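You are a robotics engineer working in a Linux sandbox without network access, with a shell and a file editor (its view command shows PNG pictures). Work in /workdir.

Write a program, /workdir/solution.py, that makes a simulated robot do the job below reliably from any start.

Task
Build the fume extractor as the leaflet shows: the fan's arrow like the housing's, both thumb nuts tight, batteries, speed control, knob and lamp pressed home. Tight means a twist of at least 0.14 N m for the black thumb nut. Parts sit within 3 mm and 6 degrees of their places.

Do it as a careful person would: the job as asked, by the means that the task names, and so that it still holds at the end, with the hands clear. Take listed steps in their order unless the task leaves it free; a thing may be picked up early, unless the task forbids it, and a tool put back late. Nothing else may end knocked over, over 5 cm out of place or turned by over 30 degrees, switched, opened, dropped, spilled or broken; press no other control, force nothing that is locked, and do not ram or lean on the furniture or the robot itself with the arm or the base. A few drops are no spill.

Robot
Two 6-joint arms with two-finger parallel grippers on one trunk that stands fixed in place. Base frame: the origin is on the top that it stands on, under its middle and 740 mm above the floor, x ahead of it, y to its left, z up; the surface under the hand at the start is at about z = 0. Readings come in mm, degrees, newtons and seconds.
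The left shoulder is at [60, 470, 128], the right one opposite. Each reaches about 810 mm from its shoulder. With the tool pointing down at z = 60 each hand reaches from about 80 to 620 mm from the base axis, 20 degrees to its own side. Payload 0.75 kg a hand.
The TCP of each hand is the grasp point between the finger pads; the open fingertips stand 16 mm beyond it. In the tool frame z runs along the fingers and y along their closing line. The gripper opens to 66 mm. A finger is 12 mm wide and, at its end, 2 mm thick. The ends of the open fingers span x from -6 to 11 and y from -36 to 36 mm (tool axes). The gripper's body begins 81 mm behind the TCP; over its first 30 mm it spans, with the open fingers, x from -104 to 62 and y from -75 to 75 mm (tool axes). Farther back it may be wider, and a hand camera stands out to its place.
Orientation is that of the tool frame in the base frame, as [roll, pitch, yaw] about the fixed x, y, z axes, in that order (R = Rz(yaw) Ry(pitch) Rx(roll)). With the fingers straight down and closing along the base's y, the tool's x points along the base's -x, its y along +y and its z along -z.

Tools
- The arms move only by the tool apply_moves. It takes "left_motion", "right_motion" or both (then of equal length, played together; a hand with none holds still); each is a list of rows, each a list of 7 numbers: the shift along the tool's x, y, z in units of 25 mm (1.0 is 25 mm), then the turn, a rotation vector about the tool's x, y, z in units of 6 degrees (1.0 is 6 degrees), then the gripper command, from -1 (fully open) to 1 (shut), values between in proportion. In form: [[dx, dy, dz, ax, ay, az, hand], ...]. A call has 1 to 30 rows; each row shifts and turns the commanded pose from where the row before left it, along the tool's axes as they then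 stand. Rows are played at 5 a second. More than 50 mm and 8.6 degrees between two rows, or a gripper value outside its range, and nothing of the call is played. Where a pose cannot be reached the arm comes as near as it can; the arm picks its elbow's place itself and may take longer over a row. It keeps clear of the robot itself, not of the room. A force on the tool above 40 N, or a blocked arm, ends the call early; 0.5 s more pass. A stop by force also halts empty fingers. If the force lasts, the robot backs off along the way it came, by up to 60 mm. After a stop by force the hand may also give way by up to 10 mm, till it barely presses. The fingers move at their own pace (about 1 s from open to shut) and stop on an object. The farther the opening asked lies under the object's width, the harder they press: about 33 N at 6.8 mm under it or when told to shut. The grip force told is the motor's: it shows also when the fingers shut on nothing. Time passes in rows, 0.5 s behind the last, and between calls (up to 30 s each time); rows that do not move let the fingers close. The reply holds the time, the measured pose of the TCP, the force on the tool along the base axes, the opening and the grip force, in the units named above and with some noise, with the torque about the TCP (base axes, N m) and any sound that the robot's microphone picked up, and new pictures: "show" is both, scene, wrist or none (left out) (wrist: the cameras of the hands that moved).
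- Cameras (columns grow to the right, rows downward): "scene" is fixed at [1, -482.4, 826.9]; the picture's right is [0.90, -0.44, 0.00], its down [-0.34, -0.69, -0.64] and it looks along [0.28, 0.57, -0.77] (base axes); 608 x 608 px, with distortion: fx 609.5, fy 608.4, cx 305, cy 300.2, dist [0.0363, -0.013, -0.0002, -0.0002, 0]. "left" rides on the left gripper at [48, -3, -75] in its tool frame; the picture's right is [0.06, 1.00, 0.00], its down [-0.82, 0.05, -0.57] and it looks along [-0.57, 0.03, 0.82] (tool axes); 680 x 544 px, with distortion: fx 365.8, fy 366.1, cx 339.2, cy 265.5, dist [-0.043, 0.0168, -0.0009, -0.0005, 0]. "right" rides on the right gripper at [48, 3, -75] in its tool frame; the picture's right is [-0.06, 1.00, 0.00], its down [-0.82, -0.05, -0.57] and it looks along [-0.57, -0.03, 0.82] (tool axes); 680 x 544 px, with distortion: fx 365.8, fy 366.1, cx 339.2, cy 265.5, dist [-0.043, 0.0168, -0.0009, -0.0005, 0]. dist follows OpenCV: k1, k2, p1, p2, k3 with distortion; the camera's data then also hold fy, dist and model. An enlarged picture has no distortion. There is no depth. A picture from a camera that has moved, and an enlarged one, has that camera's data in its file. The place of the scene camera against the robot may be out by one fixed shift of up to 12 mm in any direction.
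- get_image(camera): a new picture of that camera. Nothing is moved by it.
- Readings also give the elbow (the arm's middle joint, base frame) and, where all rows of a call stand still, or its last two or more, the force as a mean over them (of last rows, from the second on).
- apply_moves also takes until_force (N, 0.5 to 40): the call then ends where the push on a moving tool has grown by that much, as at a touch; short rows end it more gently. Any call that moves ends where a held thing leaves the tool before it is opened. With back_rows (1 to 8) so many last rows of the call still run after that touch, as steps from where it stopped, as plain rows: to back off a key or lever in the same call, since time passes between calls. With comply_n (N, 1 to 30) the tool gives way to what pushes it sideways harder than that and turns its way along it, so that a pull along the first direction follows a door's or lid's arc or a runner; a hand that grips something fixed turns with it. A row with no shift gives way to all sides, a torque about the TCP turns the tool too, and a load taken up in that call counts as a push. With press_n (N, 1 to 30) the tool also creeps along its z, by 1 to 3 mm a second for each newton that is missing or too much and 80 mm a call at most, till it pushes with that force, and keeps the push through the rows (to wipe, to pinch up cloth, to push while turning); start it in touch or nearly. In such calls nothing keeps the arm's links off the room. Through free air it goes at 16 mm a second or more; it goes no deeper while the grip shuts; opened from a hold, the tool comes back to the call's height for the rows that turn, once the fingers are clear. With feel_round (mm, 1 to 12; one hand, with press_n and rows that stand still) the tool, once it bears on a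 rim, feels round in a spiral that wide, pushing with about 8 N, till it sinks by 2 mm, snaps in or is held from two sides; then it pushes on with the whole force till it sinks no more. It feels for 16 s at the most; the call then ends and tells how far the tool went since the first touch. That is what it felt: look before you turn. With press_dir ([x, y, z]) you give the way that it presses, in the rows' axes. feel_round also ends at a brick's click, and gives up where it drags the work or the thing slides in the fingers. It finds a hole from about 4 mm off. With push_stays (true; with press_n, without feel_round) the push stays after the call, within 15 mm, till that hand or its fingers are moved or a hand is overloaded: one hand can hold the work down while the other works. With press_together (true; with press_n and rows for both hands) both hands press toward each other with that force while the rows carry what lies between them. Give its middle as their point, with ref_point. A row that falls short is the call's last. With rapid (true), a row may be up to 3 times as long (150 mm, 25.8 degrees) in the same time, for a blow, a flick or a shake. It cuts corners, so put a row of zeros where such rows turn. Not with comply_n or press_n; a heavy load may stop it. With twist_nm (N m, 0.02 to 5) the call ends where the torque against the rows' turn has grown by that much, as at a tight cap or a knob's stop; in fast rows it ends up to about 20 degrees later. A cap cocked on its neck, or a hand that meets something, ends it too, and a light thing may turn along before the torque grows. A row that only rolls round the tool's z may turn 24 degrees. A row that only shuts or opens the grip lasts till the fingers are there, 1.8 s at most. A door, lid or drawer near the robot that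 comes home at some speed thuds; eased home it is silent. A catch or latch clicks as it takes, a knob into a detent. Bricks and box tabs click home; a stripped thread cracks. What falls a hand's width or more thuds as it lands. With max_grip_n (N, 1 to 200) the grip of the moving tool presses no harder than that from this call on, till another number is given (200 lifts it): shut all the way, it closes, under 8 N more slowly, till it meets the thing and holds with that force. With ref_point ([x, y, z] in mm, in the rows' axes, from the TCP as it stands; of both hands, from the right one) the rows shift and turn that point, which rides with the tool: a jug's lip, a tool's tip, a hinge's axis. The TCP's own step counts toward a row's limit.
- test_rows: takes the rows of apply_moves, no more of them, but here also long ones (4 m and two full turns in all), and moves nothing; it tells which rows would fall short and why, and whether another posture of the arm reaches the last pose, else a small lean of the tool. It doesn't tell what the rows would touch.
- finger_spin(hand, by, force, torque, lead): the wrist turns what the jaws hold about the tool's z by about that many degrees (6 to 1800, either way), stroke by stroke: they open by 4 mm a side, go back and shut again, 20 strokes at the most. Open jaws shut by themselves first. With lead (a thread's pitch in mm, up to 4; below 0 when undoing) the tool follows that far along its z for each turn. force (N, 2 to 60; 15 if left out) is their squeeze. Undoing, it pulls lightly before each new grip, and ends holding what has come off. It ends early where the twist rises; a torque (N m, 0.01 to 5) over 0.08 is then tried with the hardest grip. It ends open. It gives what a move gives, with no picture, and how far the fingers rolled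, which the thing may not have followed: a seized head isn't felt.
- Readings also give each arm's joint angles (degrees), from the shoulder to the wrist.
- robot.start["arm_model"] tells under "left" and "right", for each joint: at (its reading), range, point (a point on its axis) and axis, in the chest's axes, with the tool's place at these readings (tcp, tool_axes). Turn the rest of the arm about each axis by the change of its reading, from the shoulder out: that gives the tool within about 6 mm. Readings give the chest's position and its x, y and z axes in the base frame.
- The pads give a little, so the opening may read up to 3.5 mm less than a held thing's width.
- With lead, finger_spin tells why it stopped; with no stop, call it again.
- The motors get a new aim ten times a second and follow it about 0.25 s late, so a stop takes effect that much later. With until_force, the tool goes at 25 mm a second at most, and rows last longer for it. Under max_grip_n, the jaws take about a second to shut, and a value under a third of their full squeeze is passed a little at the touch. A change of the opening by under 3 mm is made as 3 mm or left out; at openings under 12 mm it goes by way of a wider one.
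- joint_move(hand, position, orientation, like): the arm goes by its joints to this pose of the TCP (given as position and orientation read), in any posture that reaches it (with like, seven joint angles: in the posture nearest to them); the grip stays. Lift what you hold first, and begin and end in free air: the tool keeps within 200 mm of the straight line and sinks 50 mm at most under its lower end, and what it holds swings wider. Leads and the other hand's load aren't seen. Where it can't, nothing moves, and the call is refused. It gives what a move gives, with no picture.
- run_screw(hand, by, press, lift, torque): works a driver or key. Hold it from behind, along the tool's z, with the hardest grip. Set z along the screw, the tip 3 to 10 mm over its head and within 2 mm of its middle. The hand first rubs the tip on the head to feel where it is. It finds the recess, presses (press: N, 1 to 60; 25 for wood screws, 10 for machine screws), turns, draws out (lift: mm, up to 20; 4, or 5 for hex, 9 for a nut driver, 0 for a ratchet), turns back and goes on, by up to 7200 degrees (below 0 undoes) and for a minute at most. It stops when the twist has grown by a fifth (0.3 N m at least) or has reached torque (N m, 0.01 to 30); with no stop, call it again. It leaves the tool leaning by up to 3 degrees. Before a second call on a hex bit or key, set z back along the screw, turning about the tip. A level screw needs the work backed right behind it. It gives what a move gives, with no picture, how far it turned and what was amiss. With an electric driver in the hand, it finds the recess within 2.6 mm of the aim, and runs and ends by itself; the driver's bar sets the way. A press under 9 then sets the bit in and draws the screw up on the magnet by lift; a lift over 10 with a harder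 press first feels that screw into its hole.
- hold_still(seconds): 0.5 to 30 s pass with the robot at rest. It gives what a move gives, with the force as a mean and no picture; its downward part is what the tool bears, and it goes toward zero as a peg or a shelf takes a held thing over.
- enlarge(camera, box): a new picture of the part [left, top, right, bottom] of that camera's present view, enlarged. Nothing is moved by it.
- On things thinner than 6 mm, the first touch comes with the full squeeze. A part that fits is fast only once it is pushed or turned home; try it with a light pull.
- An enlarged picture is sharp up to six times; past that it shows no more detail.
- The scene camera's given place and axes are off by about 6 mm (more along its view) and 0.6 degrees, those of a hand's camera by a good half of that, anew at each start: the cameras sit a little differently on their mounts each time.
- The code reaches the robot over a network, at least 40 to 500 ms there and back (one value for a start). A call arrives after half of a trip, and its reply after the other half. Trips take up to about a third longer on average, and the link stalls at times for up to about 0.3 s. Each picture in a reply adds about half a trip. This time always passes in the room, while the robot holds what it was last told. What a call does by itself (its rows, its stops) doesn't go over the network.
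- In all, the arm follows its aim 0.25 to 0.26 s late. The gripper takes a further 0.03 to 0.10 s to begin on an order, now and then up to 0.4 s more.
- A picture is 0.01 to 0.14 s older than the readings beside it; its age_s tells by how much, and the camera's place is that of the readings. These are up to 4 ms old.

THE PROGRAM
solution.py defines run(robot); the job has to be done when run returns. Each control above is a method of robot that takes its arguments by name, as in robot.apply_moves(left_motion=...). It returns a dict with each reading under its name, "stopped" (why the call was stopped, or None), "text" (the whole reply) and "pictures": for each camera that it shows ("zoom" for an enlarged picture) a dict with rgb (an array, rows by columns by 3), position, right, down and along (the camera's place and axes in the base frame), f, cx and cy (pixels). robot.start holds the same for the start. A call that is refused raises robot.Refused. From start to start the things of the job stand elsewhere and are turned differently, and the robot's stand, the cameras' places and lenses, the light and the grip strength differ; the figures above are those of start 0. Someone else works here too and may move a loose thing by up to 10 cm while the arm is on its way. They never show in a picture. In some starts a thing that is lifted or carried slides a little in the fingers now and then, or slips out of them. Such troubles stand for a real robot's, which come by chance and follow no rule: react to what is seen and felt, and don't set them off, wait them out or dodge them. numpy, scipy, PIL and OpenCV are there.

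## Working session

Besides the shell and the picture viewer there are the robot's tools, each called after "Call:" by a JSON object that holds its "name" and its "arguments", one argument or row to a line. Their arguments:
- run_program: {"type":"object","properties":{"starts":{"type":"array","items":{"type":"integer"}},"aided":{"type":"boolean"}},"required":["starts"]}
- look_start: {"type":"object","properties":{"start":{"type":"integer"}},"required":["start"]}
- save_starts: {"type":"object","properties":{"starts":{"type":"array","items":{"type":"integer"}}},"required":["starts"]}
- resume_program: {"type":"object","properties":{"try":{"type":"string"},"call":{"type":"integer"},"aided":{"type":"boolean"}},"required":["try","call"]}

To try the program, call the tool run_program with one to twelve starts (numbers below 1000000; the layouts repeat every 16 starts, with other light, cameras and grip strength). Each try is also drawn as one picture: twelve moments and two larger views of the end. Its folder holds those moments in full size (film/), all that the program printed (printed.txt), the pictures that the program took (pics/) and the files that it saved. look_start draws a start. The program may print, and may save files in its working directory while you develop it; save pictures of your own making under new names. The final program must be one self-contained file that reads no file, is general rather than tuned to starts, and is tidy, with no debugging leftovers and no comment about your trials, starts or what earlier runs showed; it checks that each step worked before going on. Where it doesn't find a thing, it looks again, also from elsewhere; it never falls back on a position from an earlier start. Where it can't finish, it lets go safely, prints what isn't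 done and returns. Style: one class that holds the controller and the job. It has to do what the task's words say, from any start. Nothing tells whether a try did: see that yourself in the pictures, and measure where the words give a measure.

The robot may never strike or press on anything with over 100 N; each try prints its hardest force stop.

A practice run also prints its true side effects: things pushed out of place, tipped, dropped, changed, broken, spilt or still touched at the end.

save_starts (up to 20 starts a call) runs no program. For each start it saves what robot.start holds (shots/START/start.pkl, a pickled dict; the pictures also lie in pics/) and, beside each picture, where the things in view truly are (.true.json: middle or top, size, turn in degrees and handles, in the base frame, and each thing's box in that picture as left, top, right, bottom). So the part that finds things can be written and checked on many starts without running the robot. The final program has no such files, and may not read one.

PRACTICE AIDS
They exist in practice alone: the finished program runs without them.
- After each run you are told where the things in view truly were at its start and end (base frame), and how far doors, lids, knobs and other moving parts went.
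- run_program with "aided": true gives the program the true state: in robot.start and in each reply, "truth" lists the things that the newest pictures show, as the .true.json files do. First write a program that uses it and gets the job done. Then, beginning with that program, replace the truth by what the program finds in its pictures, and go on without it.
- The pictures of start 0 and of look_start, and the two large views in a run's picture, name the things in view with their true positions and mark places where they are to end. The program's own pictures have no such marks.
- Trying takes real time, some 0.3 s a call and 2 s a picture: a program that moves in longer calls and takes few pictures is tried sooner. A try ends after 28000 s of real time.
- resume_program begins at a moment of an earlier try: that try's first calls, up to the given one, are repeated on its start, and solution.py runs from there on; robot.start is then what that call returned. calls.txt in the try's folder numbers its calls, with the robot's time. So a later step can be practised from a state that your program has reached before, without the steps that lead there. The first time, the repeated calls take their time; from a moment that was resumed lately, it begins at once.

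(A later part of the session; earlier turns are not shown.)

```bash
cd /workdir && cat src/45_finding.py src/50_arm.py
```

```text
# ---------------------------------------------------------------- finding things in pictures

SEARCH_GRID = np.stack(np.meshgrid(np.arange(-330.0, 196, 5), np.arange(-470.0, 471, 5)), -1)


def tone_masks(view):
    """For each tone, the pixels that could show it."""
    if view.masks is None:
        hue, colour, value = cv2.split(cv2.cvtColor(view.smooth / 255, cv2.COLOR_RGB2HSV))
        value = value / max(np.percentile(value, 80), 0.45)

        def hues(low, high, least, darkest=0.2):
            return ((hue - low) % 360 < (high - low) % 360) & (colour > least) & (value > darkest)
        board = hues(75, 175, 0.12, 0.36) & (colour < 0.5)
        pale = (colour < 0.36) & (value > 0.42) & ~board
        grey = (colour < 0.5) | (value < 0.22)
        masks = dict(board=board, table=pale, white=pale, steel=pale | (value > 0.25) & ~board,
                     housing=grey & (value < 0.75), black=grey & (value < 0.5) & ~board, yellow=hues(36, 62, 0.55),
                     orange=hues(13, 36, 0.6), red=hues(340, 22, 0.55, 0.15), blue=hues(195, 235, 0.42),
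                     green=hues(95, 150, 0.5))
        view.masks = np.stack([masks[name] for name in TONES])
    return view.masks


def hull(pixels):
    return cv2.convexHull(np.clip(pixels, -2e3, 3e3).astype(np.float32))[:, 0]


def grown(mask, by):
    return cv2.dilate(mask.astype(np.uint8), np.ones((2 * by + 1,) * 2, np.uint8)) > 0


def explained(view, bodies):
    """The pixels that show the fingers, the leaflet, the bare ground or a known body."""
    masks = tone_masks(view)
    if view.ground is None:
        grid = np.stack(np.meshgrid(*(np.arange(0, n, 4) + 1.5 for n in view.size)), -1)
        eye, rays = view.at[:3, 3], rays_through(view, grid)
        x, y, _ = np.moveaxis(eye + rays * (BOARD.top / 2 - eye[2]) / np.minimum(rays[..., 2:], -1e-3), -1, 0)
        hidden = np.isfinite(cast(view.blockers, eye, rays.reshape(-1, 3))[0]).reshape(x.shape) | (x > LEAFLET_X)
        hidden, board, table = (cv2.resize(grown(mask, 1).astype(np.uint8), tuple(view.size)) > 0
                                for mask in (hidden, inside_board(x, y) > -3, inside_board(x, y) < 3))
        pale = masks[TONE["table"]] & table & ~hidden
        cream = np.log(view.smooth + 10) @ np.array([2.0, 0.5, -1.5], np.float32)
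        usual = cv2.blur(cream * pale, (91, 91)) / (cv2.blur(pale.astype(np.float32), (91, 91)) + 1e-4)
        view.ground = hidden | board & masks[TONE["board"]] | pale & (cv2.blur(cream, (3, 3)) < usual + 0.14)
    cover = np.zeros(masks.shape, np.uint8)
    for form, where in bodies:
        for piece in form.pieces:
            corners = carry(where, piece.corners)
            if piece.tone > TONE["table"] and ((corners - view.at[:3, 3]) @ view.at[:3, 2]).min() > 5:
                outline = np.round(hull(project(view, corners))).astype(np.int32)
                cv2.fillConvexPoly(cover[piece.tone], outline, 1)
                cv2.polylines(cover[piece.tone], [outline], True, 1, 5)
    return view.ground | (cover & masks).any(0)


def inside_board(x, y):
    return np.minimum(np.minimum(x - BOARD.x0, BOARD.x1 - x), np.minimum(y - BOARD.y0, BOARD.y1 - y))


def ground_level(place):
    return BOARD.top * (inside_board(place[..., 0], place[..., 1]) > 0)


def set_down(kind, lie, place, level=None):
    """The pose of a part that is turned as given, has its middle over a place and touches the ground."""
    rotation = lie[:3, :3]
    level = ground_level(np.asarray(place)) if level is None else level
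    x, y, _ = np.r_[place[:2], 0] - rotation @ kind.middle
    return pose((x, y, level - (kind.form.corners @ rotation[2]).min()), rotation)


def unhidden(view, places, bodies, margin):
    """Which of the places a view has in its picture with nothing in front of them."""
    rays = places - view.at[:3, 3]
    seen = (rays @ view.at[:3, 2] > 25) & in_picture(view, project(view, places), margin)
    seen[seen] = cast([*view.blockers, *bodies], view.at[:3, 3], rays[seen])[0] > 0.98
    return seen


def filled(sums, pixels, half):
    """The share of set pixels in squares around some pixels, from a mask's integral picture."""
    (u0, v0), (u1, v1) = (np.round(pixels + side * half[:, None]).clip(0, np.array(sums.shape[::-1]) - 1).astype(int).T
                          for side in (-1, 1))
    return (sums[v1, u1] - sums[v0, u1] - sums[v1, u0] + sums[v0, u0]) / np.maximum((u1 - u0) * (v1 - v0), 1)


def likely_places(views, kind, others, floor):
    """Places at which the views agree that something new of a kind's tone lies, each with its share of the votes.
    Floor gives the height at which it would lie for each point of the search grid, or NaN where it can't be."""
    places = np.dstack([SEARCH_GRID, floor + kind.size / 2]).reshape(-1, 3)
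    votes, voters = np.zeros(len(places)), np.full(len(places), 0.25)
    for view in views:
        novel = tone_masks(view)[TONE[kind.tone]] & view.novel
        sums = cv2.integral(cv2.morphologyEx(novel.astype(np.uint8), cv2.MORPH_OPEN, np.ones((2, 2), np.uint8)))
        seen = unhidden(view, places, others, 3)
        rays = places[seen] - view.at[:3, 3]
        pixels, scale = project(view, places[seen]), view.focal[0] / (rays @ view.at[:3, 2])
        inner, outer = (filled(sums, pixels, half * scale) for half in (0.55 * kind.size, 1.3 * kind.radius + 6))
        excess = np.maximum(inner - 1.5 * outer, 0)
        weights = np.minimum(1, (300 / np.linalg.norm(rays, axis=1)) ** 3)
        votes[seen] += weights * excess / (excess + 0.08)
        voters[seen] += weights
    share = cv2.GaussianBlur((votes / voters).reshape(floor.shape), (0, 0), kind.size / 20)
    peaks = np.flatnonzero((share == ndimage.maximum_filter(share, 1 + 2 * int(kind.size / 7))) & (share > 0.12)
                           & np.isfinite(floor))
    return sorted(zip(places[peaks], share.ravel()[peaks]), key=lambda item: -item[1])


def guesses(view, kind, place, level, keep):
    """The resting poses near a place in which a part would best explain a view."""
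    eye = view.at[:3, 3]
    reach = int((8 + 0.6 * kind.radius) * view.focal[0] / np.linalg.norm(place - eye))
    gains = np.where(tone_masks(view), view.novel, -1.0).astype(np.float32)
    border = ((0, 0), (reach, reach), (reach, reach))
    gains, slopes = np.pad(gains, border), np.pad(slope_maps(view) - 0.2, border)
    ranked = []
    for lie in kind.lies:
        where = set_down(kind, lie, place, level)
        pixels = project(view, carry(where, kind.form.corners))
        grid = np.stack(np.meshgrid(*np.linspace(pixels.min(0), pixels.max(0), 14).T), -1).reshape(-1, 2)
        tones = cast([(kind.form, where)], eye, rays_through(view, grid))[1]
        hit = (tones >= 0) & in_picture(view, grid)
        edges = trace(view, kind.form, where, (), 60)
        cell = np.ptp(pixels, axis=0).prod() / 13 ** 2
        total = (slid(gains, tones[hit], grid[hit], np.full(hit.sum(), np.sqrt(cell / max(hit.sum(), 1))), reach)
                 + slid(slopes, directions(edges.normals), edges.pixels,
                        edges.weights * np.sqrt(cell * hit.sum()) * 2 / max(edges.weights.sum(), 1e-6), reach))
        middle = carry(where, kind.middle)
        ray = rays_through(view, project(view, middle) + np.unravel_index(total.argmax(), total.shape)[::-1] - reach)
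        ranked.append((total.max(), shifted(where, eye + ray * (middle[2] - eye[2]) / ray[2] - middle)))
    chosen = []
    for _, where in sorted(ranked, key=lambda item: -item[0]):
        if len(chosen) < keep and not any(alike(kind, where, other, 25) for other in chosen):
            chosen.append(where)
    return chosen


def nearest_twin(kind, where, other, twins=None):
    """Of the poses that put a part's body where it is, the one that is turned most like another."""
    options = where @ (kind.twins if twins is None else twins)
    return options[(options[:, :3, :3] * other[:3, :3]).sum((1, 2)).argmax()]


def alike(kind, a, b, degrees):
    return np.linalg.norm(difference(nearest_twin(kind, a, b, kind.lookalikes), b)[3:]) < degrees


def agreement(view, form, where, others):
    """How well a view's colours agree with a shape at a pose, and the share of the shape that is in sight."""
    corners = carry(where, form.corners)
    if ((corners - view.at[:3, 3]) @ view.at[:3, 2]).min() < 5:
        return 0.0, 0.0
    pixels = project(view, corners)
    grid = np.stack(np.meshgrid(*np.linspace(pixels.min(0), pixels.max(0), 56).T), -1).reshape(-1, 2)
    rays = rays_through(view, grid)
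    reach, tones, _ = cast([(form, where)], view.at[:3, 3], rays)
    hit = np.isfinite(reach)
    seen = hit & in_picture(view, grid)
    seen[seen] = cast([*others, *view.blockers], view.at[:3, 3], rays[seen])[0] > reach[seen] - 2
    if not seen.any():
        return 0.0, 0.0
    u, v = np.round(grid[seen]).astype(int).T
    counts = np.bincount(tones[seen], minlength=len(TONES))
    hits = np.bincount(tones[seen], tone_masks(view)[tones[seen], v, u], len(TONES))
    return (hits / np.sqrt(np.maximum(counts, 1))).sum() / np.sqrt(counts).sum(), seen.sum() / hit.sum()


def judged(views, kind, where, others, spread, reaches=(6, 3)):
    """A part's pose fitted to views, with two figures from 0 to 1 for how well they bear it out: quality for a
    part that is sought, and belief, which allows for shade and reflections, for one that is expected there."""
    result = fit(views, kind.form, where, spread, others, reaches=reaches, limit=250)
    colours, shares = np.array([agreement(view, kind.form, result.pose, others) for view in views]).T
    colour, outline = colours @ shares / max(shares.sum(), 1e-6), result.score * min(1.0, 2.5 * shares.max())
    result.quality, result.belief = outline * colour ** 2, outline * min(1.0, 0.25 + 1.25 * colour)
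    return result


def levelled(kind, where):
    """The pose of a part that lies about so, if it lies flat on the board or the table."""
    up = where[2, :3]
    ups = np.array([rest[2, :3] @ twin[:3, :3] for rest in kind.rests[:kind.flat_rests] for twin in kind.twins])
    best = ups[(ups @ up).argmax()]
    if kind.round:
        best = np.r_[unit(up[:2] + 1e-9) * np.linalg.norm(best[:2]), best[2]]
    return set_down(kind, pose(rotation=swing(where[:3, :3] @ best, Z) @ where[:3, :3]), carry(where, kind.middle))


def locate(views, kind, where, others, reaches=(6, 3)):
    """Fits a loose part: flat on the ground, unless the views clearly say otherwise."""
    free = judged(views, kind, where, others, [5, 5, 2.5, 8, 8, 10], reaches)
    flat = judged(views, kind, levelled(kind, free.pose), others, [3, 3, 0.05, 0.05, 0.05, 5], reaches[-2:])
    corners = carry(flat.pose, kind.form.corners)
    on_rim = abs(inside_board(corners[:, 0], corners[:, 1]).clip(-6, 6).mean()) < 5.9
    return flat if flat.quality > free.quality - (0.03 if on_rim else 0.2) else free


def views_of(views, kind, place, others, count):
    """The views that show a part at a place best: from nearby, and with little in front of it."""
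    around = place + np.vstack([circle(0.7 * kind.radius, 0.3 * kind.size, count=8), [0, 0, 0.3 * kind.size]])
    worth = np.array([unhidden(view, around, others, 3).mean() ** 3 / np.linalg.norm(place - view.at[:3, 3])
                      for view in views])
    return [views[i] for i in np.argsort(-worth)[:count] if worth[i] > 0.15 * worth.max()]


def search(views, kind, others, floor, count=1):
    """The best places at which the views show parts of a kind that are not among the known bodies."""
    found = []

    def weigh(where):
        near = views_of(views, kind, carry(where, kind.middle), others, 3)
        return locate(near, kind, where, others, (5 + kind.radius / 8, 5, 3)) if near else Record(quality=0.0)

    for view in views:
        view.novel = ~explained(view, others)
    for place, share in likely_places(views, kind, others, floor)[:count + 4]:
        if sum(result.quality > 0.45 for result in found) >= count:
            break
        tries = [weigh(where) for view in views_of(views, kind, place, others, 2)
                 for where in guesses(view, kind, place, place[2] - kind.size / 2, 2)]
        for result in sorted((result for result in tries if result.quality > 0.1), key=lambda r: -r.quality)[:1]:
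            strayed = np.linalg.norm((carry(result.pose, kind.middle) - place)[:2]) > kind.radius + 5
            result.quality *= min(1.0, share / 0.4) * (0.6 if strayed else 1.0)
            found.append(result)
        found.sort(key=lambda result: -result.quality)
        middles = [carry(result.pose, kind.middle) for result in found]
        found = [result for i, result in enumerate(found)
                 if all(np.linalg.norm(middles[i] - middle) > 0.7 * kind.size for middle in middles[:i])]
    return found


def arrow_turn(views, kind, where, others):
    """Of the poses that put a part's body where it is, the one whose yellow marks the views show, and by how
    many square mm of yellow it beats the next."""
    options = where @ kind.lookalikes
    scores = np.zeros(len(options))
    for view in views:
        pixels = project(view, carry(where, kind.form.corners))
        low, high = pixels.min(0).clip(0, view.size - 1), pixels.max(0).clip(0, view.size - 1)
        grid = np.stack(np.meshgrid(*np.linspace(low, high, 110).T), -1).reshape(-1, 2)
        rays = rays_through(view, grid)
        reach = cast([(kind.form, where)], view.at[:3, 3], rays)[0]
        seen = reach < cast([*others, *view.blockers], view.at[:3, 3], rays)[0]
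        u, v = np.round(grid[seen]).astype(int).T
        areas = np.prod((high - low) / 110 / view.focal) * reach[seen] ** 2
        worth = np.where(tone_masks(view)[TONE["yellow"], v, u], 1.0, -0.7) * areas
        scores += [worth @ (cast([(kind.form, o)], view.at[:3, 3], rays[seen])[1] == TONE["yellow"]) for o in options]
    return options[scores.argmax()], scores.max() - np.sort(scores)[-2]


def rough_site(view):
    """The site's pose in the base frame, from where the scene picture shows the green board."""
    cell = 5.0
    xs, ys = np.arange(-300, 1000, cell), np.arange(-800, 800, cell)
    pixels = project(view, np.stack([*np.meshgrid(xs, ys), np.full((len(ys), len(xs)), BOARD.top)], -1))
    u, v = np.moveaxis(np.round(pixels).clip(0, view.size - 1).astype(int), -1, 0)
    masks = tone_masks(view)
    seen = (1.0 * masks[TONE["board"], v, u] - masks[TONE["table"], v, u]) * in_picture(view, pixels)
    span = np.arange(-460, 461, cell)
    grid = np.stack(np.meshgrid(span, span), -1)
    best = (-np.inf, None)
    for yaw in np.arange(-45, 46, 1.5):
        x, y = np.moveaxis(grid @ turn(yaw * Z)[:2, :2], -1, 0)
        pattern = np.where(inside_board(x, y) > 0, 1.0, -1.0 * (inside_board(x, y) > -40))
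        match = cv2.matchTemplate(seen.astype(np.float32), pattern.astype(np.float32), cv2.TM_CCORR)
        _, value, _, (column, row) = cv2.minMaxLoc(match)
        if value > best[0]:
            best = (value, pose((xs[column] + 460, ys[row] + 460, 0), turn(yaw * Z)))
    return best[1]


# ---------------------------------------------------------------- the arm
# Joint vectors have six angles. At zero the arm points straight up; poses are given from the shoulder.

ELBOW, FOREARM, HAND = np.array([59.5, 0.0, 300.0]), 300.0, 199.7
LOWEST, HIGHEST = np.array([-120.0, -85, 18, -150, 18, -169]), np.array([120.0, 66, 165, 150, 122, 169])


def about(axis, angles):
    """Rotations about the x, y or z axis (0, 1 or 2) for an array of angles."""
    result = np.zeros(np.shape(angles) + (3, 3))
    a, b = (axis + 1) % 3, (axis + 2) % 3
    result[..., axis, axis] = 1
    result[..., a, a] = result[..., b, b] = np.cos(angles * RAD)
    result[..., b, a] = np.sin(angles * RAD)
    result[..., a, b] = -result[..., b, a]
    return result


def links(q):
    """The places of the elbow and the wrist, and the tool's pose."""
    upper = about(2, q[..., 0]) @ about(1, q[..., 1])
    lower = upper @ about(1, q[..., 2])
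    elbow = upper @ ELBOW
    wrist = elbow + FOREARM * lower[..., 2]
    tool = np.zeros(q.shape[:-1] + (4, 4))
    tool[..., :3, :3] = lower @ about(2, q[..., 3]) @ about(1, q[..., 4]) @ about(2, q[..., 5])
    tool[..., :3, 3], tool[..., 3, 3] = wrist + HAND * tool[..., :3, 2], 1
    return elbow, wrist, tool


def forward(q):
    return links(np.asarray(q, float))[2]


def backward(tool):
    """The joints for tool poses, with the elbow up; out of reach, the arm is stretched toward them."""
    wrist = tool[..., :3, 3] - HAND * tool[..., :3, 2]
    upper, slant = np.linalg.norm(ELBOW), np.arctan2(ELBOW[0], ELBOW[2])
    bend = np.arccos(np.clip(((wrist ** 2).sum(-1) - upper ** 2 - FOREARM ** 2) / (2 * upper * FOREARM), -1, 1))
    lean = (np.arctan2(np.hypot(wrist[..., 0], wrist[..., 1]), wrist[..., 2])
            - np.arctan2(FOREARM * np.sin(bend), upper + FOREARM * np.cos(bend)))
    heading = np.arctan2(wrist[..., 1], wrist[..., 0])
    rest = np.swapaxes(about(2, heading / RAD) @ about(1, (lean + bend) / RAD), -1, -2) @ tool[..., :3, :3]
    return np.stack([heading, lean - slant, bend + slant, np.arctan2(rest[..., 1, 2], rest[..., 0, 2]),
                     np.arccos(np.clip(rest[..., 2, 2], -1, 1)), np.arctan2(rest[..., 2, 1], -rest[..., 2, 0])],
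                    -1) / RAD


def leeway(q):
    """How many degrees the tightest joint has left. The upper arm may not lean far back over the table's ends."""
    aside = ELBOW[2] * np.minimum(np.sin(q[..., 1] * RAD), 0) * np.sin(q[..., 0] * RAD)
    return np.minimum(np.minimum(q - LOWEST, HIGHEST - q).min(-1), (90 - np.abs(aside)) / 3)


def differences(a, b, pivots):
    """The steps that nudge each of the poses b onto the poses a."""
    change = a @ np.linalg.inv(b)
    shifts = np.einsum("nij,nj->ni", change[:, :3, :3], pivots) + change[:, :3, 3] - pivots
    return np.c_[shifts, Rotation.from_matrix(change[:, :3, :3]).as_rotvec() / RAD]


def jacobian(shoulder, q, pivot):
    """The nudge of the tool about a pivot for one degree of each joint."""
    tools = shoulder @ forward(q + 0.01 * np.eye(6))
    return differences(tools, (shoulder @ forward(q))[None], np.tile(pivot, (6, 1))).T / 0.01


def rows_between(tools, grip):
    """The rows for apply_moves that lead from each tool pose to the next; long steps are divided."""
    gaps = differences(tools[1:], tools[:-1], tools[:-1, :3, 3])
    counts = 1 + np.linalg.norm(gaps.reshape(-1, 2, 3), axis=2) // [49.5, 8.5]
    tools = np.array([nudged(tool, gap * share) for tool, gap, count in zip(tools, gaps, counts.max(1))
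                      for share in np.arange(count) / count] + [tools[-1]])
    steps = np.linalg.inv(tools[:-1]) @ tools[1:]
    turns = Rotation.from_matrix(steps[:, :3, :3]).as_rotvec() / RAD
    return np.c_[steps[:, :3, 3] / 25, turns / 6, np.full(len(steps), grip)].round(7).tolist()


def paced(path, speed, turning=7.5):
    """Points along a dense joint path, one for each row, at up to speed mm a row and easing in and out."""
    tools = forward(path)
    steps = differences(tools[1:], tools[:-1], tools[:-1, :3, 3])
    need = np.maximum(np.linalg.norm(steps[:, :3], axis=1) / speed, np.linalg.norm(steps[:, 3:], axis=1) / turning)
    need = np.r_[0, np.cumsum(np.maximum(need, np.abs(np.diff(path, axis=0)).max(1) / 9) + 1e-9)]
    count = int(np.ceil(need[-1] + 1.4)) if need[-1] > 1 else 1
    rates = np.minimum(1, np.minimum(np.arange(count) + 1, 0.8 * (count - np.arange(count)) - 0.3) / 1.6)
    marks = np.cumsum(rates) / rates.sum() * need[-1]
    return np.stack([np.interp(marks, need, path[:, joint]) for joint in range(6)], 1)


# A calibration holds nudges of the shoulder and of the camera's mount, and for each joint the error of its
# reading: a fixed part, a part that follows the load, and the play in the way that it last turned.
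CALIBRATION_SPREAD = np.array([[20, 20, 0.6, 0.1, 0.1, 1], [2.5, 2.5, 2.5, 0.35, 0.35, 0.35], [1, 1, 1, 3, 1.5, 3],
                               [0.01, 0.4, 0.4, 0.4, 0.4, 0.01], [0.05, 0.05, 0.05, 0.2, 0.2, 0.1]])
SLACK_SPREAD = np.array([0.04, 0.05, 0.06, 0.12, 0.1, 0.1])


def loads(q):
    """For each joint, a figure for the weight that it bears, about zero in the middle of the work area."""
    elbow, wrist, tool = links(q)
    forearm = (wrist - elbow) / FOREARM
    hang = np.cross(Z, tool[..., :3, 2])
    out = np.hypot(forearm[..., 0], forearm[..., 1])
    return np.stack([0 * out, np.hypot(wrist[..., 0], wrist[..., 1]) / 300 - 1.3, out - 0.9,
                     (hang * forearm).sum(-1), (hang * unit(np.cross(forearm, tool[..., :3, 2]))).sum(-1), 0 * out], -1)


def reading_error(calibration, q, way):
    return calibration[2] + calibration[3] * loads(q) + calibration[4] * way


def camera_poses(arm, calibration, q, way):
    return (nudged(arm.rough_shoulder, calibration[0]) @ forward(q + reading_error(calibration, q, way))
            @ nudged(arm.rough_mount, calibration[1]))


def calibrate(arm):
    """Fits an arm's calibration to all its sightings of the site; what the last one leaves over is slack."""
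    q, way, cameras, pivots, whiteners = (np.array([getattr(s, key) for s in arm.sightings])
                                          for key in ("q", "way", "camera", "pivot", "whitener"))

    def misses(calibration):
        steps = differences(cameras, camera_poses(arm, calibration, q, way), pivots)
        return np.einsum("nij,nj->ni", whiteners, steps)

    values = arm.calibration / CALIBRATION_SPREAD
    for _ in range(3):
        now = misses(values * CALIBRATION_SPREAD)
        trust = 1 / np.sqrt(1 + (now ** 2).sum(1, keepdims=True) / 40)
        slopes = np.stack([((now - misses((values + step) * CALIBRATION_SPREAD)) * trust).ravel() / 1e-3
                           for step in 1e-3 * np.eye(values.size).reshape(-1, *values.shape)], 1)
        values = values + np.linalg.solve(slopes.T @ slopes + np.eye(values.size),
                                          slopes.T @ (now * trust).ravel() - values.ravel()).reshape(values.shape)
    arm.calibration = values * CALIBRATION_SPREAD
    arm.shoulder = nudged(arm.rough_shoulder, arm.calibration[0])
    arm.mount = nudged(arm.rough_mount, arm.calibration[1])
    last = arm.sightings[-1]
    arm.slack = SLACK_SPREAD ** 2 * ((last.whitener @ last.jacobian).T @ misses(arm.calibration)[-1])
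```

```bash
cd /workdir && cat src/55_room.py src/60_motion.py src/70_looking.py
```

```text
# ---------------------------------------------------------------- room to move

MAP_ORIGIN, MAP_SIZE = np.array([-560.0, -720.0]), np.array([960, 1440])
MARGINS, HEADROOM = (1, 2, 6, 12), np.array([0.5, 2.0, 4.0, 10.0])


def height_maps(pieces):
    """The heights of the pieces on a grid of 1 mm, widened by each of the margins. Walls are kept farther off
    at work than on the way, so that there is always a way out."""
    heights = np.zeros(MAP_SIZE[::-1], np.float32)
    for piece in sorted(pieces, key=lambda p: p.corners[:, 2].max()):
        outline = np.round(hull(piece.corners[:, :2] - MAP_ORIGIN) * 16).astype(np.int32)
        cv2.fillConvexPoly(heights, outline, float(piece.corners[:, 2].max()), shift=4)
    walls = heights * (heights > 400)

    def widened(layer, by):
        return cv2.dilate(layer, cv2.getStructuringElement(cv2.MORPH_ELLIPSE, (2 * by + 1,) * 2))
    return np.stack([np.maximum(widened(heights - walls, m), widened(walls, 10 * (m < 12))) for m in MARGINS])


def heights_at(maps, classes, points):
    cells = np.clip(np.round(points[..., :2] - MAP_ORIGIN), 0, MAP_SIZE - 1).astype(np.int32)
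    return maps[classes, cells[..., 1], cells[..., 0]]


def clearance(maps, tools, points, classes):
    """For each tool pose, how far the lowest of the points that ride with it stays above its margin."""
    result = np.zeros(len(tools))
    for start in range(0, len(tools), 2000):
        some = tools[start:start + 2000].astype(np.float32)
        placed = np.swapaxes(some[:, :3, :3] @ points.T.astype(np.float32) + some[:, :3, 3:], 1, 2)
        result[start:start + 2000] = (placed[..., 2] - heights_at(maps, classes, placed) - HEADROOM[classes]).min(1)
    return result


def raised(q, by, count=8):
    """A path that lifts the tool: straight up where the arm reaches, else from the shoulder."""
    path = backward(np.array([shifted(forward(q), Z * height) for height in np.linspace(0, by, count)]))
    if leeway(path).min() >= min(0, leeway(q) - 1e-6):
        return path
    return np.linspace(q, q - np.eye(6)[1] * by / np.linalg.norm(forward(q)[:2, 3]) / RAD, count)


def spiral(attempt):
    """The small sideways offset for an attempt at a seat; the first two have none."""
    return turn(Z * 137.5 * attempt) @ X * 0.5 * np.sqrt(max(attempt - 1, 0))


# ---------------------------------------------------------------- the controller and the job

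OPEN, MOVE_COST = 66.0, 40.0
# A joint stops short of its aim by a sag and, in the way that it turns, by its friction; both grow with its load.
LAG = np.array([[0, -0.9, -0.45, 0, -0.04, 0], [0.31, 0.55, 0.38, 0.13, 0.1, 0.3]]).T
LAG_PER_LOAD = np.array([[0, -0.93, -0.6, -0.48, -0.28, 0], [0, 0.43, 0, 0, 0, 0]]).T
LAG_SCATTER = np.array([0.09, 0.11, 0.18, 0.1, 0.18, 0.17])
STIFFNESS = np.array([50.0, 200, 200, 55, 100, 15])
STROKE, TURNING_GRIP, TWIST, NUT_GRIP = 108.0, 26.0, 0.17, np.array([3.5, 0.0, 15.5])
PARK = np.array([0.0, -38, 118, 0, 100, 0])
WORK_AREA = np.array([(x, y, 15.0) for x in range(-300, 191, 25) for y in range(-410, 411, 25)])
UNSEEN = box(-330, 200, -420, 420, 0, 105, "black")


class Trouble(Exception):
    """A step did not go as planned."""


class Lost(Trouble):
    """A part is not where it was taken to be."""

    def __init__(self, text, part):
        super().__init__(text)
        self.part = part


class Builder:
    """Builds the fume extractor. All poses are in the site frame, as the hands' cameras measure it."""

    def __init__(self, robot):
        self.robot = robot
        self.random = np.random.default_rng(0)
        self.arms = [self.make_arm(side, robot.start) for side in ("left", "right")]
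        self.parts, self.furniture, self.heard = [], [], []
        self.housing, self.site = np.eye(4), site_shape(np.eye(4))
        self.ground, self.cached_maps = None, (None, None)
        self.take(robot.start)

    # ------------------------------------------------------------ readings

    @staticmethod
    def measured(side, reply):
        return pose(reply[side + "_position"],
                    Rotation.from_euler("xyz", reply[side + "_orientation"], degrees=True).as_matrix())

    def make_arm(self, side, start):
        base = pose(np.add(start["chest position"], start["arm_model"][side]["point"][1]))
        lens = make_view(start["pictures"][side])
        mount = inverse(self.measured(side, start)) @ lens.at
        return Record(side=side, base=base, rough_shoulder=base, shoulder=base, rough_mount=mount, mount=mount,
                      calibration=np.zeros_like(CALIBRATION_SPREAD), sightings=[], slack=np.zeros(6), way=np.zeros(6),
                      aim=None, opening=OPEN, held=None, lag=LAG.copy(), lens=lens,
                      doubt=np.tile(np.diag([0.12, 0.08]) ** 2, (6, 1, 1)))

    def take(self, reply):
        for arm in self.arms:
            arm.read = backward(inverse(arm.base) @ self.measured(arm.side, reply))
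            arm.width, arm.force = reply[arm.side + "_gripper_width"], np.array(reply[arm.side + "_force"])
        self.heard += [line for line in reply["text"].splitlines() if line.startswith("heard")]
        return reply

    @staticmethod
    def joints(arm):
        return arm.read + reading_error(arm.calibration, arm.read, arm.way) + arm.slack

    def tool(self, arm):
        return arm.shoulder @ forward(self.joints(arm))

    @staticmethod
    def joints_for(arm, tools):
        return backward(inverse(arm.shoulder) @ tools)

    # ------------------------------------------------------------ moving

    def regain_aim(self, arm):
        """Rows count from the commanded pose; where that is not known, this sets it to where the arm is."""
        if arm.aim is None:
            arm.aim = arm.read + self.lag(arm, arm.read, 0)
            tool = arm.base @ forward(arm.aim)
            angles = Rotation.from_matrix(tool[:3, :3]).as_euler("xyz", degrees=True)
            self.take(self.robot.joint_move(hand=arm.side, position=tool[:3, 3].tolist(), orientation=angles.tolist(),
                                            like=self.reply_angles(arm)))

    @staticmethod
    def reply_angles(arm):
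        signs = [-1, 1, 1, -1, 1, -1] if arm.side == "left" else 1
        return np.insert(arm.read * signs, 2, 0).tolist()

    def send(self, arm, aims, **options):
        """Plays one row for each set of joint aims."""
        self.regain_aim(arm)
        rows = rows_between(forward(np.vstack([arm.aim, aims])), 1 - 2 * arm.opening / OPEN)
        for start in range(0, len(rows), 30):
            reply = self.take(self.robot.apply_moves(**{arm.side + "_motion": rows[start:start + 30]}, **options))
            if reply["stopped"]:
                break
        exact = not (reply["stopped"] or "press_n" in options or "out of reach" in reply["text"])
        arm.aim = aims[-1] if exact else None
        if arm.held and (arm.width < max(arm.held.width - 5, 1.5) or "left the tool" in (reply["stopped"] or "")):
            part = self.give_up_load(arm)
            raise Lost(f"the {part.kind.name} slipped out of the fingers", part)
        return reply

    def give_up_load(self, arm):
        part = arm.held.part
        part.pose, arm.held = self.tool(arm) @ arm.held.in_hand, None
        return part

    @staticmethod
    def lag(arm, q, push):
        sag, friction = (arm.lag + LAG_PER_LOAD * loads(q)[:, None]).T
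        return sag + push * np.maximum(friction, 0.06)

    def follow(self, arm, path, still=1, learn=True, press=None, **options):
        """Leads the joints along a path, with each motor's aim set ahead by its lag. Press is a wrench for the
        tool to exert at each point of the path."""
        self.regain_aim(arm)
        start = anchor = self.joints(arm)
        push, aims = np.zeros(6), []
        for i, q in enumerate(path):
            moving = np.abs(q - anchor) > 0.015
            push, anchor = np.where(moving, np.sign(q - anchor), push), np.where(moving, q, anchor)
            arm.way = np.where(push != 0, push, arm.way)
            aims.append(q - reading_error(arm.calibration, q, arm.way) - arm.slack + self.lag(arm, q, push))
            if press is not None:
                slopes = jacobian(arm.shoulder, q, carry(arm.shoulder @ forward(q), PAD))
                aims[-1] += (press[i] * np.repeat([1e-3 / RAD, 1], 3)) @ slopes / STIFFNESS / RAD
        reply = self.send(arm, np.array(aims + aims[-1:] * still), **options)
        if learn and press is None and arm.aim is not None:
            self.learn_lag(arm, push, np.abs(path[-1] - start))
        return reply

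    def learn_lag(self, arm, push, travel):
        """A Kalman filter tracks each joint's sag and friction."""
        drift = min(0.1, 0.012 + 0.002 * travel[:5].sum())
        surprise = np.clip(arm.aim - arm.read - self.lag(arm, arm.read, push), -0.5, 0.5)
        for joint in range(6):
            doubt = arm.doubt[joint] + np.diag([drift, 0.4 * drift]) ** 2
            if push[joint]:
                effect = np.array([1.0, push[joint]])
                gain = doubt @ effect / (effect @ doubt @ effect + LAG_SCATTER[joint] ** 2)
                arm.lag[joint] += gain * surprise[joint]
                doubt = doubt - np.outer(gain, effect @ doubt)
            arm.doubt[joint] = doubt
        arm.lag = np.clip(arm.lag, LAG - [0.8, 0.25], LAG + [0.8, 0.4])

    def glide(self, arm, goal, speed=20.0, start=None, **options):
        """Moves the tool along a straight line."""
        start = self.tool(arm) if start is None else start
        step = difference(goal, start)
        path = self.joints_for(arm, np.array([nudged(start, step * share) for share in np.linspace(0, 1, 25)]))
        if leeway(path).min() < -5:
            raise Trouble("a straight move is out of reach")
        return self.follow(arm, paced(path, speed), **options)

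    def settle(self, arm, goal, point=None, within=0.5, tries=5):
        """Corrects the tool's pose till a point that rides with it is within so many mm of its place."""
        point = goal[:3, 3] if point is None else point
        for attempt in range(tries + 1):
            miss = difference(self.tool(arm), goal, point)
            size = np.linalg.norm(miss * [1, 1, 0.5, 0.8, 0.8, 0.5])
            if size < within or attempt == tries:
                return size
            self.glide(arm, goal, 10.0, still=0)

    def set_opening(self, arm, opening, **options):
        self.regain_aim(arm)
        arm.opening = float(np.clip(opening, 0, OPEN))
        return self.send(arm, arm.aim[None], **options)

    def maps(self, without=None, seats=()):
        """Height maps of all that stands on the table but for one part, and of what is to be in some seats."""
        things = [(part.kind, part.pose) for part in self.parts if part is not without and part.pose is not None]
        things += [(kind, self.housing @ pose(place)) for kind, place in seats]
        key = [len(self.furniture), self.housing.round(1).tobytes()] + [where.round(2).tobytes() for _, where in things]
        if key != self.cached_maps[0]:
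            pieces = [moved(piece, where) for kind, where in things for piece in kind.form.pieces]
            self.cached_maps = (key, height_maps([*self.site.pieces, *self.furniture, *pieces]))
        return self.cached_maps[1]

    def headroom(self, arm, path):
        """For each set of joints, how far the gripper and its load stay above the widest margin."""
        points = gripper_points(round(max(arm.width, arm.opening)))[0]
        if arm.held:
            points = np.vstack([points, carry(arm.held.in_hand, arm.held.part.kind.form.points[::5])])
        return clearance(self.maps(), arm.shoulder @ forward(path), points, np.full(len(points), 3))

    def route(self, arm, start, goal):
        """A free way between two sets of joints: up as far as needed and across, by a detour if need be; and down.
        An arm that stands too close to a wall may begin by moving away from it."""
        def free(*stops):
            path = np.vstack([np.linspace(a, b, 12 + int(np.abs(a - b).max() / 2)) for a, b in zip(stops, stops[1:])])
            clear = self.headroom(arm, path) >= 0
            return path if clear[clear[:8].argmax():].all() else None

        ups, downs = ([path for path in (raised(q, by) for by in (0, 15, 30, 50, 75, 105, 140, 190, 250))
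                       if leeway(path[-1]) > min(-6, leeway(q) - 1) and self.headroom(arm, path[-1:])[0] >= 0]
                      for q in (start, goal))
        ups = ups or [raised(start, 75)]
        pairs = sorted(itertools.product(range(len(ups)), range(len(downs))), key=lambda p: sum(p) + max(p) / 9)
        middle = (start + goal) / 2
        detours = self.random.uniform([middle[0] - 35, -15, 45, -35, 65, -100],
                                      [middle[0] + 35, 30, 105, 35, 110, 100], (60, 6))
        detours = sorted(detours[(self.headroom(arm, detours) > 10) & (leeway(detours) > 0)],
                         key=lambda q: np.linalg.norm(q - middle))
        for via in [[]] + [[q] for q in detours]:
            for i, j in pairs[::-len(pairs) // 5] if via and pairs else pairs:
                across = free(ups[i][-1], *via, downs[j][-1])
                if across is not None:
                    return np.vstack([ups[i], across]), downs[j][::-1]
        raise Trouble("there is no free way for the arm")

    def travel(self, arm, goal, speed=44.0):
        if arm.aim is not None and np.abs(arm.aim - arm.read - self.lag(arm, arm.read, 0)).max() > 2.5:
            arm.aim = None
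        self.regain_aim(arm)
        start = self.joints(arm)
        if np.abs(goal - start).max() > 25:
            arm.slack = np.zeros(6)
        for path, pace in zip(self.route(arm, start, goal), (speed, 18.0)):
            if np.abs(path[-1] - path[0]).max() > 0.01 and self.follow(arm, paced(path, pace))["stopped"]:
                raise Trouble("the arm was stopped on its way")

    def parked(self, arm):
        return np.abs(self.joints(arm) - PARK)[:3].max() < 8

    def use(self, arm):
        """Makes room for an arm by parking the other one."""
        for other in self.arms:
            if other is not arm and not self.parked(other):
                self.travel(other, PARK)
        return arm

    # ------------------------------------------------------------ looking

    def bodies(self, without=None):
        return [(self.site, np.eye(4)), (TABLE, np.eye(4))] + [
            (part.kind.form, part.pose) for part in self.parts if part is not without and part.pose is not None]

    def look(self, arm):
        """Takes a picture with a hand's camera, finds the camera's pose from the site and learns from that."""
        self.regain_aim(arm)
        view = make_view(self.send(arm, arm.aim[None], show="wrist")["pictures"][arm.side])
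        tool, others = self.tool(arm), self.bodies()[1:]
        view.at, pivot = tool @ arm.mount, tool[:3, 3]
        self.block(view, arm, tool)
        rough = len(arm.sightings) < 3
        result = fit([view], self.site, np.eye(4), [1.5, 1.5, 1.5, 0.3, 0.3, 0.3], others, pivot=pivot)
        if rough or result.score < 0.5 and result.count > 150:
            sought = seek_site(view, self.site, others, pivot)
            result = sought if sought.score > max(result.score + 0.15 * (not rough), 0.55) else result
        view.score, view.sighted = result.score, result.score > (0.55 if rough else 0.42) and result.count > 40
        if view.sighted:
            view.at = inverse(result.pose) @ view.at
            slopes = jacobian(arm.shoulder, self.joints(arm), pivot)
            trust = min(1, 100 / result.count) * min(1, result.score / 0.65) ** 4
            spread = (np.linalg.inv(trust * result.information + 1e-3 * np.eye(6))
                      + slopes @ np.diag(SLACK_SPREAD ** 2) @ slopes.T)
            arm.sightings.append(Record(q=arm.read, way=arm.way, camera=view.at, pivot=pivot, jacobian=slopes,
                                        whitener=np.linalg.inv(np.linalg.cholesky(spread))))
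            calibrate(arm)
        view.tool = view.at @ inverse(arm.mount)
        self.block(view, arm, view.tool)
        if view.sighted and not rough:
            self.track_housing(view)
        del view.blockers[1:]
        return view

    @staticmethod
    def block(view, arm, tool):
        view.blockers = [(finger_shape(arm.held.width if arm.held else arm.width), tool)]
        view.blockers += [(arm.held.part.kind.form, tool @ arm.held.in_hand)] if arm.held else []

    def track_housing(self, view):
        """Follows the housing, which has some play between its stops, together with what is fitted to it."""
        others, best = [(BENCH, np.eye(4))] + self.bodies()[1:], None
        for yaw in (0, -1.2, 1.2):
            result = fit([view], HOUSING, nudged(self.housing, yaw * np.r_[0, 0, 0, Z]), [0.3, 0.3, 0.01, 0.01, 0.01, 0.3],
                         others)
            best = result if best is None or result.score > best.score + 0.06 else best
            if best.score > 0.65 or best.count < 40:
                break
        if best.score > 0.5 and best.count > 40:
            found = pose(best.pose[:3, 3] * [1, 1, 0], turn(turn_vector(best.pose) * Z))
            for part in self.parts:
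                part.pose = found @ inverse(self.housing) @ part.pose if part.fitted else part.pose
            self.housing, self.site = found, site_shape(found)

    def outlooks(self, arm, target=None, distance=(230, 340), slant=(0, 28), count=1500):
        """Random joint sets from which a hand's camera looks down at a target, or anywhere at the work area."""
        draw = self.random.uniform
        targets = np.c_[draw(-280, 160, count), draw(-400, 400, count), np.zeros(count)] if target is None else target
        looking = about(2, draw(0, 360, count)) @ about(1, 180 - np.sqrt(draw(*np.square(slant), count)))
        tools = np.tile(np.eye(4), (count, 1, 1))
        tools[:, :3, :3] = looking @ about(2, draw(0, 360, count)) @ about(1, np.full(count, 14.0))
        tools[:, :3, 3] = (targets - looking[..., 2] * draw(*distance, count)[:, None]
                           - tools[:, :3, :3] @ arm.mount[:3, 3])
        q = self.joints_for(arm, tools)
        q = q[(leeway(q) > 4) & (np.abs(q[:, 3]) < 70)]
        q = q[self.headroom(arm, q) > (12 if len(arm.sightings) > 2 else 35)]
        return q[clearance(self.maps(), arm.shoulder @ forward(q), *gripper_points(OPEN)) > 0]

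    def effort(self, arm, q):
        """About how many seconds it takes to get to each set of joints."""
        return (np.abs(q - self.joints(arm)) / [25, 25, 30, 38, 38, 38]).max(-1)

    def look_at(self, target, unlike=(), part=None, arms=None, **limits):
        """Looks at a place from nearby, with nothing in between, and from another side than earlier views did."""
        choices = []
        for arm in arms or self.arms:
            options = self.outlooks(arm, target, **limits)
            cameras = arm.shoulder @ forward(options) @ arm.mount
            rays = cameras[:, :3, 3] - target
            novelty = np.min([np.linalg.norm(unit(rays) - unit(view.at[:3, 3] - target), axis=1)
                              + 0.2 * np.linalg.norm(cameras[:, :3, 0] - view.at[:3, 0], axis=1) for view in unlike]
                             + [np.full(len(options), 0.9)], 0)
            hidden = sum(cast(self.bodies(part), target + 0.5 * corner, rays)[0] < 1
                         for corner in circle(part.kind.radius, 4, count=5)) if part else 0
            costs = self.effort(arm, options) - 10 * novelty + 4 * hidden + 5 * self.parked(arm)
            choices += [(costs.min(), arm, options[costs.argmin()])] if len(options) else []
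        if not choices:
            raise Trouble("a place can't be looked at")
        _, arm, q = min(choices, key=lambda choice: choice[0])
        arm.opening = OPEN
        self.travel(self.use(arm), q)
        return self.look(arm)

    def in_sight(self, view):
        rays = WORK_AREA - view.at[:3, 3]
        seen = (np.linalg.norm(rays, axis=1) < 430) & (unit(rays)[:, 2] < -0.7)
        seen[seen] = unhidden(view, WORK_AREA[seen], self.bodies(), 25)
        return seen

    def scan(self, arm, need, count):
        """Looks from where most of the work area that needs a look is in sight; returns the views."""
        views, fingers = [], finger_shape(OPEN + 6)
        with self.keeping_high(), contextlib.suppress(Trouble):
            for _ in range(count):
                arm.opening = OPEN
                options = self.outlooks(arm, count=700)[:90]
                gains = np.array([need @ self.in_sight(Record(**{**vars(arm.lens), "at": tool @ arm.mount,
                                                                 "blockers": [(fingers, tool)]}))
                                  for tool in arm.shoulder @ forward(options)])
                if gains.max(initial=0) < 14:
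                    break
                self.travel(self.use(arm), options[(gains / (6 + self.effort(arm, options))).argmax()])
                views.append(self.look(arm))
                need[self.in_sight(views[-1])] *= 0.25
        return views

    @contextlib.contextmanager
    def keeping_high(self):
        """Keeps the hands above anything that may stand in the work area unseen."""
        self.furniture.append(UNSEEN)
        try:
            yield
        finally:
            self.furniture.pop()

    def survey(self):
        """Finds the site, calibrates both arms on it and returns views of the whole work area."""
        site = rough_site(make_view(self.robot.start["pictures"]["scene"]))
        for arm in self.arms:
            arm.shoulder = arm.rough_shoulder = inverse(site) @ arm.base
        stands = [(inverse(site)[:3, 3], 60, 700)] + [(arm.shoulder[:3, 3], 110, 190) for arm in self.arms]
        self.furniture = [lathe([(radius, 0), (radius, top)], "black", *place[:2]) for place, radius, top in stands]
        self.furniture += [box(LEAFLET_X + 15 * i, 400, -330, 330, 0, 30 * (i + 1), "white") for i in range(10)]
        self.furniture += [box(-100, 200, -640, BOARD.y0 - 30, 0, 90, "blue")]
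        self.furniture += [box(-560, 400, y + 118 * np.sign(y), 720 * np.sign(y), 0, 900, "white")
                           for y in (arm.shoulder[1, 3] for arm in self.arms)]
        free = heights_at(height_maps(self.furniture), 1, SEARCH_GRID) == 0
        self.ground = np.where(free, ground_level(SEARCH_GRID), np.nan)
        need, views = np.ones(len(WORK_AREA)), []
        for arm in self.arms[::-1]:
            first = []
            for _ in range(12):
                with self.keeping_high(), contextlib.suppress(Trouble):
                    first.append(self.look_at(np.array([-30.0, 0, 30]), first, arms=[arm], distance=(280, 380),
                                              slant=(0, 40)))
                    need[self.in_sight(first[-1])] *= 0.4 if first[-1].sighted else 1
                if len(arm.sightings) == 3:
                    break
            else:
                raise Trouble("the housing was not found")
            views += [view for view in first if view.sighted] + self.scan(arm, need, 7)
        return views
```

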